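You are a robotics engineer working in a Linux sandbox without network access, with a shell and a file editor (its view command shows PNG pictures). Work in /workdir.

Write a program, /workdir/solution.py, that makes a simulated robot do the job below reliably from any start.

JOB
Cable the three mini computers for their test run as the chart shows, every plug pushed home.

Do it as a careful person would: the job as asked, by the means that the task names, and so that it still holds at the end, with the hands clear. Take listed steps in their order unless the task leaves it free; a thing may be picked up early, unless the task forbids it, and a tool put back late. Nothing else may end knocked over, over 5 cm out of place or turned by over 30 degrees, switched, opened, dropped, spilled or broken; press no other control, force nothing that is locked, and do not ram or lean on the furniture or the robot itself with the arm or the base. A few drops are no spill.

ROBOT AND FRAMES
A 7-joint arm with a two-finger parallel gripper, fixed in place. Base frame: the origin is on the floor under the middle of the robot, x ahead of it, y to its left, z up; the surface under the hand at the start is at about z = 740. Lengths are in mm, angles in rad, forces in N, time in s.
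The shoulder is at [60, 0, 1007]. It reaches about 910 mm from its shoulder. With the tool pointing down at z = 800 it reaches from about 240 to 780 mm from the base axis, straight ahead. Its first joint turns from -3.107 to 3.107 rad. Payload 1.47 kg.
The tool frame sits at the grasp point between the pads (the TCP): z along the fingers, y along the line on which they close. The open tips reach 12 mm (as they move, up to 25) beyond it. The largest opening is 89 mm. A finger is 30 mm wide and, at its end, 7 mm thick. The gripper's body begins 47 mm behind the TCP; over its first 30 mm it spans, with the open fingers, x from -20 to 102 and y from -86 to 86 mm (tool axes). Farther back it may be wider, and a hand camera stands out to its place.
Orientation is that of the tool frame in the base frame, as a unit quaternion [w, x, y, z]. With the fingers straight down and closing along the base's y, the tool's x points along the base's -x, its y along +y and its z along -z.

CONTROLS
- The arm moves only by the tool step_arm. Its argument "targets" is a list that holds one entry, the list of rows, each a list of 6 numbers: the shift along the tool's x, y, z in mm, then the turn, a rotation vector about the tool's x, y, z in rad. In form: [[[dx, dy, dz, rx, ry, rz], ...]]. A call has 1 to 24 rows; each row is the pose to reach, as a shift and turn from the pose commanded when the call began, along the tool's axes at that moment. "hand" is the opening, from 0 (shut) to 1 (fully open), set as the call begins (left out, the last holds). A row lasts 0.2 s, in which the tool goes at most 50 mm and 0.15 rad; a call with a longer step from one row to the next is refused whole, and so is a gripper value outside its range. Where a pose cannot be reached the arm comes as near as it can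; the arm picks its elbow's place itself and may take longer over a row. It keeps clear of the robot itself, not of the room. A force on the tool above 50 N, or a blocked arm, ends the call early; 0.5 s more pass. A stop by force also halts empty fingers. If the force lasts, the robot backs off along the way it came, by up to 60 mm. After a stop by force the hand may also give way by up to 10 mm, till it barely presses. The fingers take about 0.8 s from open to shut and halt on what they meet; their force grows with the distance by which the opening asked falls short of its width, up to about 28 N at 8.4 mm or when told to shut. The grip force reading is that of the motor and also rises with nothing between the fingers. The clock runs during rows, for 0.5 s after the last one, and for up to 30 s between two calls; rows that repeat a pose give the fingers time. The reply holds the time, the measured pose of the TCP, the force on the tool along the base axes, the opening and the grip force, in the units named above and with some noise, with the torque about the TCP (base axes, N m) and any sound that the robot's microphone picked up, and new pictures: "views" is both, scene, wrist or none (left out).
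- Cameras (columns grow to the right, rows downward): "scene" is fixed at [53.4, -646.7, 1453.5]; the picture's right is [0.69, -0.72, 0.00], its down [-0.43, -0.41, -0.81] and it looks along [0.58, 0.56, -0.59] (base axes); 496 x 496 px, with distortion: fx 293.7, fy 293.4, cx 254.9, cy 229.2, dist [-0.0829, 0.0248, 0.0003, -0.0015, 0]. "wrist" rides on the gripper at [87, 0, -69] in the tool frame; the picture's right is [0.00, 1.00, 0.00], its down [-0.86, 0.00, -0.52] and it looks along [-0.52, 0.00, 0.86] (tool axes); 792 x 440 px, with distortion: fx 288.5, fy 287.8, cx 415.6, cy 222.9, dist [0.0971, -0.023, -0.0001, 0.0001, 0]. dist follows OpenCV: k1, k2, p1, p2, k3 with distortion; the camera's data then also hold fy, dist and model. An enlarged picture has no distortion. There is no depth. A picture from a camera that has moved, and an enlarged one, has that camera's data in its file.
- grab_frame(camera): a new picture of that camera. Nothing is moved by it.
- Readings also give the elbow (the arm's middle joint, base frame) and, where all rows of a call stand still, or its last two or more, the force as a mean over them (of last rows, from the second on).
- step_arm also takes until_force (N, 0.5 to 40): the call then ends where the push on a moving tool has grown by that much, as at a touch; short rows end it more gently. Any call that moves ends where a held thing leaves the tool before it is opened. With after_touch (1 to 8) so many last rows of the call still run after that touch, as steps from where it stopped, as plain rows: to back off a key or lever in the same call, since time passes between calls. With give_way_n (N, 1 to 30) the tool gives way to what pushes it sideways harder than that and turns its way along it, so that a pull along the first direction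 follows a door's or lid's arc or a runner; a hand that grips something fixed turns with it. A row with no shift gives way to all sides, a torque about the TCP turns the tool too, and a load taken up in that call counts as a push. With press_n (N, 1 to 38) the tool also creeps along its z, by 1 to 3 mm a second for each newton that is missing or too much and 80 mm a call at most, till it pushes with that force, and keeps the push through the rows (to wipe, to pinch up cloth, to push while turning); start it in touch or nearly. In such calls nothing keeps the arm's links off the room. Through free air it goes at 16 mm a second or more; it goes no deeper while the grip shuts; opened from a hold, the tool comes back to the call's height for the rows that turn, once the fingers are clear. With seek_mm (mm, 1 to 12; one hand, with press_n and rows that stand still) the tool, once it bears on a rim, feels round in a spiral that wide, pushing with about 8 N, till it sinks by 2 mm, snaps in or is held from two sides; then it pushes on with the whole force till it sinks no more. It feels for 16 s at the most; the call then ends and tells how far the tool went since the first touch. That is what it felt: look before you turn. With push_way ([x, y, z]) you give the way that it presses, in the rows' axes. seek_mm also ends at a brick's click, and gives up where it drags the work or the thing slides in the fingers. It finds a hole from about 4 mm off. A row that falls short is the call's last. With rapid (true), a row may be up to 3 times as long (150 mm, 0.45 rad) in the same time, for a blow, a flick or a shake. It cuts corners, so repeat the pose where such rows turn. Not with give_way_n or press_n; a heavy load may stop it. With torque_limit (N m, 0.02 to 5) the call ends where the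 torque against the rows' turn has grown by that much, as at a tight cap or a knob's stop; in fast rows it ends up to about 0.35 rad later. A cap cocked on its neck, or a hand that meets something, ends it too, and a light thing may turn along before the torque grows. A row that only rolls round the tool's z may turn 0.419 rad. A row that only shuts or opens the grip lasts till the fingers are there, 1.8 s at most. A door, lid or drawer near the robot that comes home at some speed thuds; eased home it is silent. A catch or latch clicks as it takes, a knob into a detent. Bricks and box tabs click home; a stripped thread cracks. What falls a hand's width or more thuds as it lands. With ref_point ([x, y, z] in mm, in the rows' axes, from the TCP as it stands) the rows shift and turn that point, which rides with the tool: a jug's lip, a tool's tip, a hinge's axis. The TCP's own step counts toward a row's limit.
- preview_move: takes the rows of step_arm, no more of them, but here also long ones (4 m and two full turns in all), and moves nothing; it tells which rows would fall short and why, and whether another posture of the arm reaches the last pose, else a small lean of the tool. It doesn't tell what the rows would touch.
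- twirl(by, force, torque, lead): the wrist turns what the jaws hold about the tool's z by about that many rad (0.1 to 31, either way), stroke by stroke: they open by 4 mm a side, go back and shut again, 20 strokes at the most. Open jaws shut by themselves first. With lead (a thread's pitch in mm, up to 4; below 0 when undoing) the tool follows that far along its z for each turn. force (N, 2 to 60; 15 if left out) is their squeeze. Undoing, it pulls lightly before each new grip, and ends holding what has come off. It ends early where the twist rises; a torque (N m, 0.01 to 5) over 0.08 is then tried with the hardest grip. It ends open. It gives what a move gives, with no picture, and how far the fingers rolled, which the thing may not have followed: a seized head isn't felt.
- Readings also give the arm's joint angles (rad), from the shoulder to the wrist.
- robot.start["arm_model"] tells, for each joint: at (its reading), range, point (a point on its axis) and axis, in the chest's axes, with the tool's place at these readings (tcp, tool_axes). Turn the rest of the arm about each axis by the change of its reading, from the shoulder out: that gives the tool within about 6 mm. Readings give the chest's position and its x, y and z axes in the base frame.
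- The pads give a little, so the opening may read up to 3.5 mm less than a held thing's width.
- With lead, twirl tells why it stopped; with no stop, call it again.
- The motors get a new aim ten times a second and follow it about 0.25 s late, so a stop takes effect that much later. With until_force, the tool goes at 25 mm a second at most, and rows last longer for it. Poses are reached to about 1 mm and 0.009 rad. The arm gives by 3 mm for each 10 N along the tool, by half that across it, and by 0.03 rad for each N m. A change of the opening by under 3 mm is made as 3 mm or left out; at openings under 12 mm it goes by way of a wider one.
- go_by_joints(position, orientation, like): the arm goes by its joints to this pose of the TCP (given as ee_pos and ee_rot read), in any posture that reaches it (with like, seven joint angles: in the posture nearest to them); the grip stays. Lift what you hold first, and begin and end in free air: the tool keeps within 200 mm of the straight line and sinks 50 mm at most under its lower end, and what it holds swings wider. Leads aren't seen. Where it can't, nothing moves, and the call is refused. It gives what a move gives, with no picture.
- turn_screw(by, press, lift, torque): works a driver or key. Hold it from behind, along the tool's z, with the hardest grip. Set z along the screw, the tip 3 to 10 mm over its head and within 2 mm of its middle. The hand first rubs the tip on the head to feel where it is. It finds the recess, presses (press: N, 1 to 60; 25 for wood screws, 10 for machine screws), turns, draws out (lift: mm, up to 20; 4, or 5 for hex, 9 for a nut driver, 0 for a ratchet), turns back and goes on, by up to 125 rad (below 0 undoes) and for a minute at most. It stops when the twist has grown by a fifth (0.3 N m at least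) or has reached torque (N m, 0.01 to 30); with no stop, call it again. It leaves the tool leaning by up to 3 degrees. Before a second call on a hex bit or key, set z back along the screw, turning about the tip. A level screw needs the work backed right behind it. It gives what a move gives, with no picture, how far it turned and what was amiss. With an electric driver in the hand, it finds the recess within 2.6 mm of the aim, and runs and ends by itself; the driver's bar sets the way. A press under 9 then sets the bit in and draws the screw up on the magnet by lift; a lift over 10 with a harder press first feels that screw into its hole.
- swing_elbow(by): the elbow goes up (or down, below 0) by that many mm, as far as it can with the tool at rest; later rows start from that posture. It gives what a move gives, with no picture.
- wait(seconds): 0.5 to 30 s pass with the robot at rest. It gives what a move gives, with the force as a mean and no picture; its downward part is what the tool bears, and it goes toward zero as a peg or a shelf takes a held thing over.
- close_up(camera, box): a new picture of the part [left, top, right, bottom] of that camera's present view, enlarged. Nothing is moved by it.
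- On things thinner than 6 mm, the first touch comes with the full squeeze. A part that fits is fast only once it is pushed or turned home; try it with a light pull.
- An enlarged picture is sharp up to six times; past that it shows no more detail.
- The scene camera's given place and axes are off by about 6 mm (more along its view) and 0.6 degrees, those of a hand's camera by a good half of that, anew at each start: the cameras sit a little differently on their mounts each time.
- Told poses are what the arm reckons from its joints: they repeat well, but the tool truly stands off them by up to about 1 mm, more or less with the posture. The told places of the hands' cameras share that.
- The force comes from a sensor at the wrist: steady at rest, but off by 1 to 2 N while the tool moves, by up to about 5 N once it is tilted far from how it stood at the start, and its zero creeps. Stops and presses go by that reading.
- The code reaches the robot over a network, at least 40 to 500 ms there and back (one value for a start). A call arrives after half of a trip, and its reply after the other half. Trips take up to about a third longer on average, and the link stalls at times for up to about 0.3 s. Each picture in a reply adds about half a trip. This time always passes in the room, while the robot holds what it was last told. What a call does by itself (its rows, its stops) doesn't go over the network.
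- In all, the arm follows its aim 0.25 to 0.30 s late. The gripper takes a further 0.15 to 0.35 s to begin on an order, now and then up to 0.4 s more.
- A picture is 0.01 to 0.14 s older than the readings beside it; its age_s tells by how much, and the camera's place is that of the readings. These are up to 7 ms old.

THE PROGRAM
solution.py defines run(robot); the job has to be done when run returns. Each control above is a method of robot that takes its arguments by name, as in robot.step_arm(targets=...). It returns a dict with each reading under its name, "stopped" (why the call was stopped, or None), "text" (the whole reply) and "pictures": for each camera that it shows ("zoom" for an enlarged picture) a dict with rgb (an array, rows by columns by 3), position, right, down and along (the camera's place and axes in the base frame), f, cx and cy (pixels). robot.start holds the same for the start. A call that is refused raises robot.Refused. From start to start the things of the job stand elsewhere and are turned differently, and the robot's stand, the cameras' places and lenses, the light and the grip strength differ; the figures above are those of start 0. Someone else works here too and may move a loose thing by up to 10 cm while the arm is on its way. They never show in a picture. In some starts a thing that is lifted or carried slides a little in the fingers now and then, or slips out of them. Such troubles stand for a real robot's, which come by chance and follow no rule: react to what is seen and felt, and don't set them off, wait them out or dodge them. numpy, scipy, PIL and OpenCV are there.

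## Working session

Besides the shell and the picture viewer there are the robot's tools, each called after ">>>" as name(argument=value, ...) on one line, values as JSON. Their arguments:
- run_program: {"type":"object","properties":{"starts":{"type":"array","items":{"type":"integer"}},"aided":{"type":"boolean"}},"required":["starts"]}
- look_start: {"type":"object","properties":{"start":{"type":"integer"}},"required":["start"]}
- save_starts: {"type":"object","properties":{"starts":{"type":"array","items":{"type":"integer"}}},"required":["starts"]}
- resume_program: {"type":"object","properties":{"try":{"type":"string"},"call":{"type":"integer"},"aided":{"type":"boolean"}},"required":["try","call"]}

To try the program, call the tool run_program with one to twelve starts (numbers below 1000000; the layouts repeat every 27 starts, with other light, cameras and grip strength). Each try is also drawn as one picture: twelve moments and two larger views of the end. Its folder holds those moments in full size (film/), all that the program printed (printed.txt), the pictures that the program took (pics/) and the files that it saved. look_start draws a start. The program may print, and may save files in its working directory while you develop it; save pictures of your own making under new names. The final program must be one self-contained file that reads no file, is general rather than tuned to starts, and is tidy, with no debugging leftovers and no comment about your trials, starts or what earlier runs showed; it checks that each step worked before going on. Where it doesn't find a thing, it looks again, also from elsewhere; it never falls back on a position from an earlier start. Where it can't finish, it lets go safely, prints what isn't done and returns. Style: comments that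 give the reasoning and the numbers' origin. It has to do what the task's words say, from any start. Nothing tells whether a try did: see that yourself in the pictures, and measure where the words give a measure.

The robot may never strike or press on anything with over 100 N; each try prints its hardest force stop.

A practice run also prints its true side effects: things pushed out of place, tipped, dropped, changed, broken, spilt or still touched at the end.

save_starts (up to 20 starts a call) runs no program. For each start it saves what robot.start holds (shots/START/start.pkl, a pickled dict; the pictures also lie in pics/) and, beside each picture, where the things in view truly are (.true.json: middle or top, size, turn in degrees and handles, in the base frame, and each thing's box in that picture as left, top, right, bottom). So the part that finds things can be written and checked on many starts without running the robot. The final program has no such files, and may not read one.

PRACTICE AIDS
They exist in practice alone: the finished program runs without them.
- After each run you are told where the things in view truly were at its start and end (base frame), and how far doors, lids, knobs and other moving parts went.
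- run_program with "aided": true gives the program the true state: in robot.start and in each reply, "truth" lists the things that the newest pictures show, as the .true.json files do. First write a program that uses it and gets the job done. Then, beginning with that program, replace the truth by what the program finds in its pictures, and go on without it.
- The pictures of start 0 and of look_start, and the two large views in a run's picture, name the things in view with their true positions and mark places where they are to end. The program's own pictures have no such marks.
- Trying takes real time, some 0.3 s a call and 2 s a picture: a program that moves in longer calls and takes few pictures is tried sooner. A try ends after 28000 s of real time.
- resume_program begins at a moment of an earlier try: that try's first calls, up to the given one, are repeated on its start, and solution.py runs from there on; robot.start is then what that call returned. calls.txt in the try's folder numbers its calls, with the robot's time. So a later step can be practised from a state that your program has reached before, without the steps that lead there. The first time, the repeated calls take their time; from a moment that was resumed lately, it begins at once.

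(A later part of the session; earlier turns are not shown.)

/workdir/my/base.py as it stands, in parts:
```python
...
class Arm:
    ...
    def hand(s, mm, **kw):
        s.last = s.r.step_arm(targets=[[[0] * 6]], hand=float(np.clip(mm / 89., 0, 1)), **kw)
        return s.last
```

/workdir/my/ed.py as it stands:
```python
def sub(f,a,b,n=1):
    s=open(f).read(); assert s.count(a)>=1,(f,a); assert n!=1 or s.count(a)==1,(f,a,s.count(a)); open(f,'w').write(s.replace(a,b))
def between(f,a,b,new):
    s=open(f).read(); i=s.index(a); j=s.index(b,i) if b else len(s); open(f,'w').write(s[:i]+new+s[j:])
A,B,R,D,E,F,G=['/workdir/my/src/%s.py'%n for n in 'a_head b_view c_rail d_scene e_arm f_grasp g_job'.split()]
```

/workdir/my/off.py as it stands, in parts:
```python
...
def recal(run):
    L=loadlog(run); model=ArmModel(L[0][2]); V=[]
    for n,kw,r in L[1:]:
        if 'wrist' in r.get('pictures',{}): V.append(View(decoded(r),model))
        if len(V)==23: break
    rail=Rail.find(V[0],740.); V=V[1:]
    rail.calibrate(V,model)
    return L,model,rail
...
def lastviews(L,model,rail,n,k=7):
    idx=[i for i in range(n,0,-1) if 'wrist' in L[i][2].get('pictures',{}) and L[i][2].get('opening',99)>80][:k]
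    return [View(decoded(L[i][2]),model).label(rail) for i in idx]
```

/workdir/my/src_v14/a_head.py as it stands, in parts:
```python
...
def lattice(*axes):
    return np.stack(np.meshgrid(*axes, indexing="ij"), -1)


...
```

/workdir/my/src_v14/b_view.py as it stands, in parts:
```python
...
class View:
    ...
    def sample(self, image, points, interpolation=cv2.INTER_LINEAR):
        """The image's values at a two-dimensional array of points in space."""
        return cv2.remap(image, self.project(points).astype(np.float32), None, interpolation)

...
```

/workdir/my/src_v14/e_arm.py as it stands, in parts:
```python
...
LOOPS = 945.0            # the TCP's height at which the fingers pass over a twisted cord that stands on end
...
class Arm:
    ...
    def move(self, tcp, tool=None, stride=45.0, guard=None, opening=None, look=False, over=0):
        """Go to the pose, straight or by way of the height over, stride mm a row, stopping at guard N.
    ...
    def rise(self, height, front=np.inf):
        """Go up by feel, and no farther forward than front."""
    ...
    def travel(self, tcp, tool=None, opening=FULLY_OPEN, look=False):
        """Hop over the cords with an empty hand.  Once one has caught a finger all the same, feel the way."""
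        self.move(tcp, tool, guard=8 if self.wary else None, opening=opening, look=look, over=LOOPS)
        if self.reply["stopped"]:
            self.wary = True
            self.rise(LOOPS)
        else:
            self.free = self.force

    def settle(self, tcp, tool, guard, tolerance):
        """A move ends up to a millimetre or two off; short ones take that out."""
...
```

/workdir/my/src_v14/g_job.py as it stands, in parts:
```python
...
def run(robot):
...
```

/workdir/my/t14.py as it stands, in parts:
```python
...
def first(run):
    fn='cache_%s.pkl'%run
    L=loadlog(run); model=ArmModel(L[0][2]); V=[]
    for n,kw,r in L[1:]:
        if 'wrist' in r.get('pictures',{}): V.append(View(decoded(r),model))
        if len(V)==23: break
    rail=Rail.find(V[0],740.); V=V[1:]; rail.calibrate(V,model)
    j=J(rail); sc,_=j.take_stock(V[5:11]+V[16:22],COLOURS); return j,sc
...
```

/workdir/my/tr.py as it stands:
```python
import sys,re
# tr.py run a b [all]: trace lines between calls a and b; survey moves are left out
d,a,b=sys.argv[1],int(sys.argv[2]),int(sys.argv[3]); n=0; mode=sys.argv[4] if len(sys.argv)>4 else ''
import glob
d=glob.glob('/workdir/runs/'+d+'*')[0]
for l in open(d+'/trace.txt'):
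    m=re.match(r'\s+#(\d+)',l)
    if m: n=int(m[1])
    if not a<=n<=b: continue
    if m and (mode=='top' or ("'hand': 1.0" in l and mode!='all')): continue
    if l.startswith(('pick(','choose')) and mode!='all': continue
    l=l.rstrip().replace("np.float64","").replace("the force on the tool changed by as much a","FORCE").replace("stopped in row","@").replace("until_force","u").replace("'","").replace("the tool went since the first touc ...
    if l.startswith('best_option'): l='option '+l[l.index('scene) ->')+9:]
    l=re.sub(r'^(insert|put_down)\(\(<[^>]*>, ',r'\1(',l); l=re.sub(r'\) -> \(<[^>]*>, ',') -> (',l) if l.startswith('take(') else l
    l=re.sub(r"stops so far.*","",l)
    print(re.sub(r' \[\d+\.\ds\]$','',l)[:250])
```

```bash
cd /workdir/my; python3 tr.py 035_start102 300 307 all | cut -c1-170; echo; python3 tr.py 035_start220 1549 1556 all | cut -c1-170; echo; grep -E "^ +#" /workdir/runs/035_start102/trace.txt | sed -n '590,600p' | cut -c1-130
```

```text
#300 808s {hand: 0.0} [582.4, -75.2, 787.2] F [0.0, 0.5, -0.3] op 3.2 j -0.077 -2.48   
take(<blue [582.6 -75.6 768.8] y-43 p-0 r0 s0.00 >, <grasp c-0.3 b0 (10, 10) t0.08  e[0. 0.]>) -> ([ 0.4 -0.  18.4], 0.08, False)
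#301 810s {u: 5.0} [582.2, -75.1, 795.2] F [0.1, 0.2, -0.6] op 3.2 j -0.079 -2.48   
#302 815s {u: 5.0} [474.5, -39.7, 796.4] F [3.3, 1.3, -0.3] op 3.2 j -0.042 -2.389  @ 4: FORCE 
#303 816s {u: 10.0} [483.8, -45.2, 794.6] F [0.7, 1.1, -0.6] op 3.2 j -0.049 -2.402   
#304 818s {hand: 0.18} [483.9, -45.0, 794.6] F [0.9, 1.3, -0.6] op 15.9 j -0.049 -2.402   
#305 821s {u: 5.0} [478.6, -43.8, 859.5] F [2.9, 1.8, -2.4] op 15.7 j -0.047 -2.414   
pull_out(Lead(<blue [ 526.3 -160.1  746.3] y-87 p-0 r0 s0.83 > <blue [ 615.9 -233.   786.8] y0 p0 r0 s0.90 BLUE NET> n78), <blue [ 526.3 -160.1  746.3] y-87 p-0 r0 s0.83 
choose() -> (NETWORK 3-BLUE NET, Lead(<blue [ 526.3 -160.1  746.3] y-87 p-0 r0 s0.83 > <blue [ 615.9 -233.   786.8] y0 p0 r0 s0.90 BLUE NET> n78))
#306 824s {hand: 1.0} [496.9, -35.4, 916.2] F [6.0, 3.2, -6.6] op 39.1 j -0.033 -2.419  @ 4: the force on the tool passed its limit at  
#307 825s {u: 5.0} [497.7, -34.3, 916.6] F [5.7, 2.8, -6.3] op 39.1 j -0.031 -2.421  @ 1: FORCE 

#1549 4782s {u: (6.22)} [531.5, -207.1, 847.8] F [1.3, 7.1, -0.1] op 12.1 j -0.215 2.717  @ 1: FORCE
insert([-6.4 -0.  23.2], 0.08, False), HUB A) -> False
#1550 4789s {u: 5.0} [400.7, -154.1, 848.1] F [3.8, 5.2, -0.4] op 12.1 j -0.213 2.89  @ 4: FORCE
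#1551 4792s {u: 4} [399.6, -156.0, 786.1] F [3.6, 5.3, 0.6] op 12.1 j -0.199 2.808
#1552 4795s {u: 4} [400.2, -155.9, 771.8] F [3.7, 5.7, 0.9] op 12.1 j -0.199 2.772
#1553 4797s {hand: (0.25)} [399.9, -156.0, 771.9] F [0.7, 1.3, 0.4] op 22.4 j -0.199 2.765
#1554 4801s {u: 5.0} [393.1, -155.8, 859.4] F [2.6, 3.4, -0.4] op 22.8 j -0.232 2.901
put_down([-6.4 -0.  23.2], 0.08, False), [ 389.4 -147.1  750. ], -1) -> None
#1555 4803s {hand: 1.0} [520.1, -264.7, 935.5] F [-1.3, -3.5, 2.9] op 88.7 j -0.274 2.669  @ 8: the force on the tool passed its limit at  heard: thud 
#1556 4805s {u: 5.0} [516.8, -257.0, 942.1] F [0.9, 0.8, 0.5] op 88.7 j -0.271 2.66   

      #590 2910s step {'hand': 0.0} [533.6, -268.7, 766.9] F [-0.2, 1.1, -0.4] op 11.9 j -0.276 2.883   stops so far: 2, the harde
      #591 2914s step {'until_force': 5.0} [533.4, -268.9, 845.6] F [0.4, 1.0, -0.6] op 11.9 j -0.229 2.93   stops so far: 2, the 
      #592 2920s step {'until_force': 5.0} [589.6, -365.5, 846.5] F [-0.3, 0.8, -0.7] op 11.9 j -0.457 2.405   stops so far: 2, th
      #593 2922s step {'until_force': 5.0} [590.1, -364.6, 809.2] F [-0.3, 0.7, -0.4] op 11.9 j -0.464 2.379   stops so far: 2, th
      #594 2925s step {'until_force': 3.5} [600.6, -365.2, 809.1] F [-0.5, 1.3, -1.1] op 11.9 j -0.454 2.396  stopped in row 10: t
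      #595 2926s step {} [602.3, -363.9, 809.1] F [-5.7, -0.2, -1.8] op 11.9 j -0.447 2.41   stops so far: 2, the hardest at 63 N
      #596 2928s step {} [604.1, -363.7, 809.4] F [-11.4, -0.1, -1.1] op 11.9 j -0.442 2.421   stops so far: 2, the hardest at 63 
      #597 2929s step {} [604.7, -363.6, 809.5] F [-14.5, -1.2, -1.3] op 11.9 j -0.438 2.428   stops so far: 2, the hardest at 63 
      #598 2931s step {} [609.2, -363.6, 809.5] F [-15.0, -2.4, -3.9] op 11.9 j -0.436 2.436   heard: snap stops so far: 2, the ha
      #599 2932s step {} [609.2, -363.7, 809.6] F [-22.5, -0.3, -0.2] op 11.9 j -0.436 2.435   stops so far: 2, the hardest at 63 
      #600 2934s step {} [608.6, -364.0, 808.7] F [-4.1, 3.0, 1.1] op 11.9 j -0.447 2.403   stops so far: 2, the hardest at 63 N
```

```bash
cd /workdir/my; cat > /tmp/e.py <<'P'
exec(open('/workdir/my/ed.py').read())
sub(E,'''        """Hop over the cords with an empty hand.  Once one has caught a finger all the same, feel the way."""
        self.move(tcp, tool, guard=8 if self.wary else None, opening=opening, look=look, over=LOOPS)
        if self.reply["stopped"]:
            self.wary = True
            self.rise(LOOPS)
        else:
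            self.free = self.force
''','''        """Hop over the cords with an empty hand.  Once one has caught a finger all the same, feel the way."""
        clinging = np.linalg.norm(self.force - self.free) > 2.5     # the reading itself varies by 1 to 2 N
        self.move(tcp, tool, guard=8 if self.wary or clinging else None, opening=opening, look=look, over=LOOPS)
        if self.reply["stopped"]:
            self.wary = True
            self.rise(LOOPS)
        else:
            self.free = self.force
''')
P
python3 /tmp/e.py
cat > t18.py <<'P'
from t14 import *
from multiprocessing import Pool
def crossings(leads,sc):
    out=[[] for _ in leads]
    for (i,a),(k,b) in itertools.combinations(enumerate(leads),2):
        A,B=(ndimage.uniform_filter1d(l.path,3,axis=0,mode='nearest') for l in (a,b))
        da,db=np.diff(A,axis=0)[:,None,:2],np.diff(B,axis=0)[None,:,:2]; w=B[None,:-1,:2]-A[:-1,None,:2]
        cr=lambda u,v:u[...,0]*v[...,1]-u[...,1]*v[...,0]
        den=cr(da,db)+1e-9; s,t=cr(w,db)/den,cr(w,da)/den
        for m,n in np.argwhere((s>=0)&(s<1)&(t>=0)&(t<1)):
            p=A[m]+s[m,n]*(A[m+1]-A[m]); q=B[n]+t[m,n]*(B[n+1]-B[n]); c=(p+q)/2
            lab=np.concatenate([v.sample(v.labels,(c+lattice((-1,0,1),(-1,0,1),(0,2))).reshape(1,-1,3),0).ravel() for v in sc.views])
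            va,vb=np.sum(lab==a.colour),np.sum(lab==b.colour); top=va>vb; sure=abs(va-vb)/(va+vb+1)
            out[i].append((m,k,top,sure)); out[k].append((n,i,not top,sure))
    return out
def one(run):
    j,sc=first(run); L=sorted(j.leads,key=lambda l:(l.colour,-l.ends[0].centre[1])); N='yrgbABC'
    X=crossings(L,sc)
    return '%2d %s: '%(int(run.split('start')[1])%27,run[4:])+' | '.join(N[i]+': '+' '.join('%s%s%d%s'%('+' if t else '-',N[k],m,'?'*int(s<0.2)) for m,k,t,s in sorted(x)) for i,x in enumerate(X) if x)
if __name__=='__main__':
    runs={}
    for d in sorted(glob.glob('/workdir/runs/0[123]*_start*')):
        r=os.path.basename(d)
        if r[:3] in('011','013','014','022','023','024','027','032','033','035'): runs[int(r.split('start')[1])%27]=r
    R=[runs[k] for k in sorted(runs)]+['033_start193','035_start129']
    for l in Pool(4).map(one,R):
        if not l.endswith(': '): print(l)
    print(sorted(runs))
P
python3 t18.py 2>&1 | tail -40
```

```text
 1 start109: g: +b58 +b75 | b: -g16 -g46
 2 start83: A: -B41? -B52? | B: +A21? +A30?
 4 start274: g: +A28 -b32 +A37 +A44 +A53 -b62 | b: +g14 +A27 +g33 +A36 -A51? +A65 | A: -b12 -g21 -b29 -g31 -b42 -g45 -g51 +b53?
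 5 start86: r: -g51 +g63 | g: -r24 +r43
 6 start87: A: -B44? -B53? | B: +A25? +A33?
 8 start89: y: +r47 -r56 | r: +y26 -y35
 9 start90: r: +g35 -g56 | g: +r6 -r21
10 start91: r: +g26 +g36 -g46 +g57 | g: -r17 -r28 -r47 +r54
11 start146: B: -C53? -C59? | C: +B30? +B36?
12 start93: g: +b67 +b77 | b: -g40 -g51
13 start94: r: -g66 | g: +r41
14 start95: b: +A33 +A58? | A: -b1? -b18 | B: -C35? | C: +B65?
15 start123: r: +g9 +b60 +b72 +g75 | g: -r39 -r53 | b: -r27 -r41
17 start71: B: -C34? -C52? | C: +B19? +B31?
18 start72: r: +g63 +g70 | g: -r30 -r37
19 start127: y: -r41 | r: +y20 -g49 +g58 | g: -r28 +r39
21 start156: y: -r15 -r27 -r68 +r78 | r: -y12 +y25 +y46 +y59 | g: -b27 +b37 -b44 +b56 | b: -g19 +g30 -g44 +g50
22 start76: r: -g55 +g73 | g: -r18 +r45 | B: -C44? | C: +B5?
23 start77: y: -r46 +r54 | r: -y22 +y30
24 start78: r: -g72 | g: +r30
25 start79: r: -g30 -g38 +g48 -g62 | g: +r1 +r21 +r55 -r64 | A: -B2? -B7? -B69? | B: +A27? +A32? +A46?
 4 start193: g: +A27 -b33 +A38 +A44 +A53 -b61 | b: +g14 -A27 +g34 +A36 +A50? +A64 | A: -b13 -g21 +b28 -g31 -b41 -g45 -g50 -b52?
21 start129: y: -r14 -r26 -r67 +r77 | r: -y12 +y24 +y45 +y58 | g: -b26 +b36 -b45 +b56 | b: -g19 +g30 -g44 +g51
[0, 1, 2, 3, 4, 5, 6, 7, 8, 9, 10, 11, 12, 13, 14, 15, 16, 17, 18, 19, 20, 21, 22, 23, 24, 25, 26]
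```

```bash
cd /workdir/my
python3 - <<'P'
from off import *
out=[]
for run in ('035_start274','033_start193','035_start220'):
    L,model,rail=recal(run); V=lastviews(L,model,rail,28,22)
    c=np.array([375,-25,746.])
    V=sorted((v for v in V if v.sample(v.labels,c[None,None],0)),key=lambda v:np.linalg.norm(v.position-c))[:1]
    for v in V:
        g=lattice(np.arange(560,260,-.4),np.arange(110,-150,-.42),(746.,))[:,:,0]
        out.append(v.sample(v.rgb,g,cv2.INTER_CUBIC)[...,::-1])
cv2.imwrite('w.png',np.hstack(out))
P
```

```text
(no output)
```

View /workdir/my/w.png

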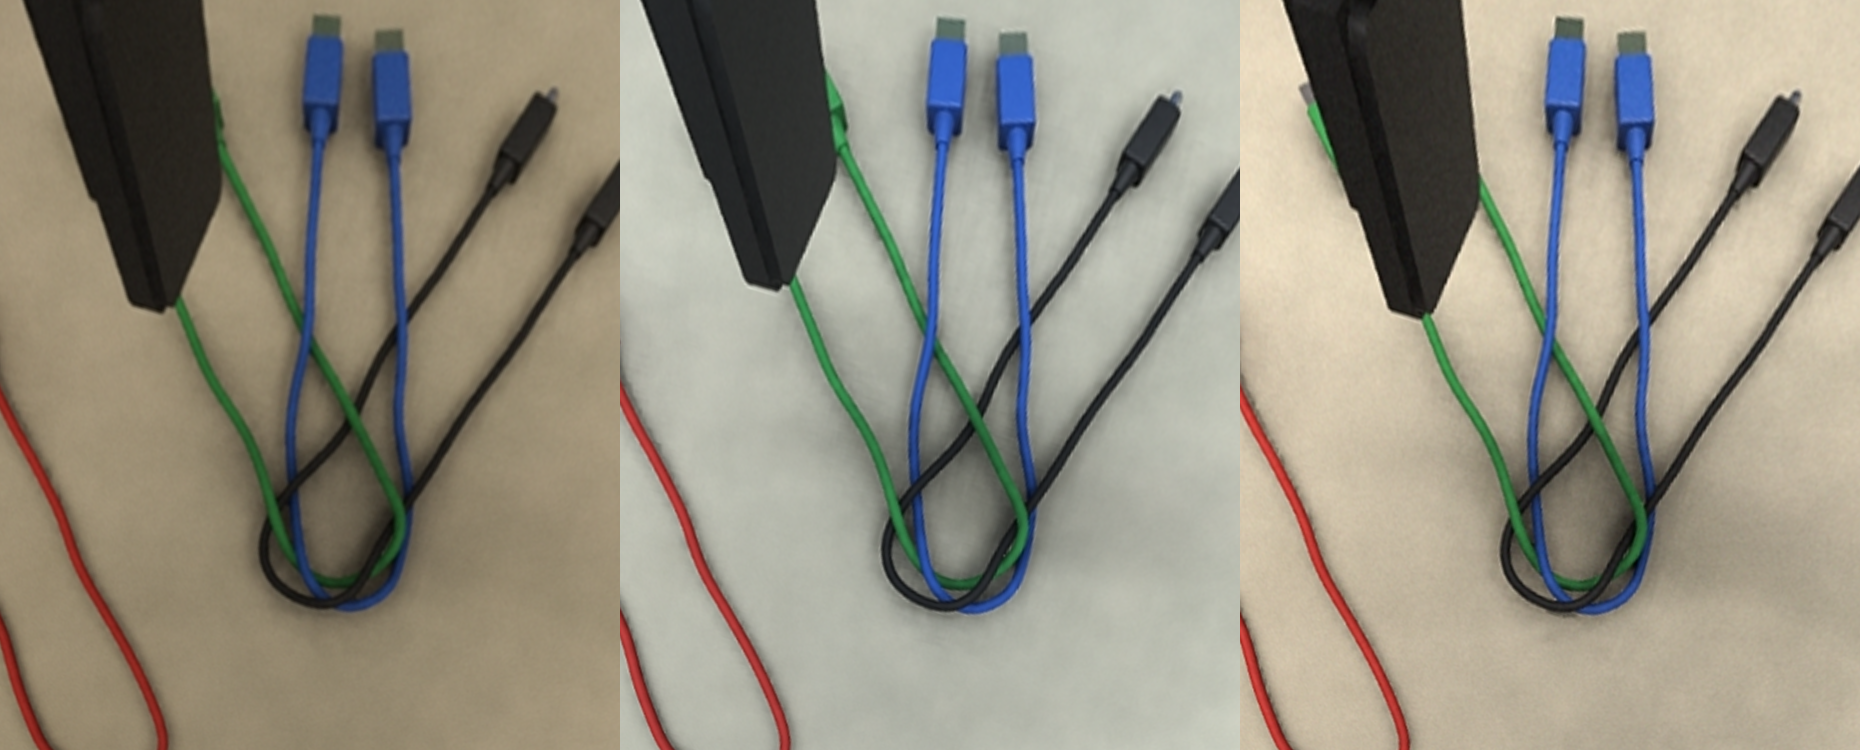

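```bash
cd /workdir/my; ls; wc -l src/*
```

```text
a.png
b.png
base.py
build.sh
cal1.py
cal7.pkl
calchk.py
calchk2.py
calchk3.py
cam.py
cov.py
debug.py
ed.py
ev.py
exp1.py
exp2.py
exp3.py
fin.py
final_v13.py
fitdata.pkl
fitdata.py
hub.py
ins.py
kin.py
lab1.py
lab2.py
lay.py
mkexp.sh
mkres.py
mont.py
off.py
p1.py
p2.py
p3.py
p4.py
p5.py
p6.py
pic.py
picks.py
prep7.py
pulls.py
rect.py
rect7.py
scene_m0.png
scene_m1.png
show7.py
src
src_v1
src_v10
src_v12
src_v13
src_v14
src_v2
src_v3
src_v7
src_v8
src_v9
st.py
stiff.pkl
stiff.py
t.py
t10.py
t11.py
t12.py
t13.py
t14.py
t15.py
t16.py
t17.py
t18.py
t2.py
t3.py
t4.py
t5.py
t6.py
t7.py
t8.py
t9.py
tops.py
tr.py
w.png
w1.png
w8.pkl
wall.py
wrist_m0.png
wrist_m1.png
wrist_m2.png
wrist_m3.png
  152 src/a_head.py
  124 src/b_view.py
  150 src/c_rail.py
  265 src/d_scene.py
  166 src/e_arm.py
   78 src/f_grasp.py
  738 src/g_job.py
 1673 total
```

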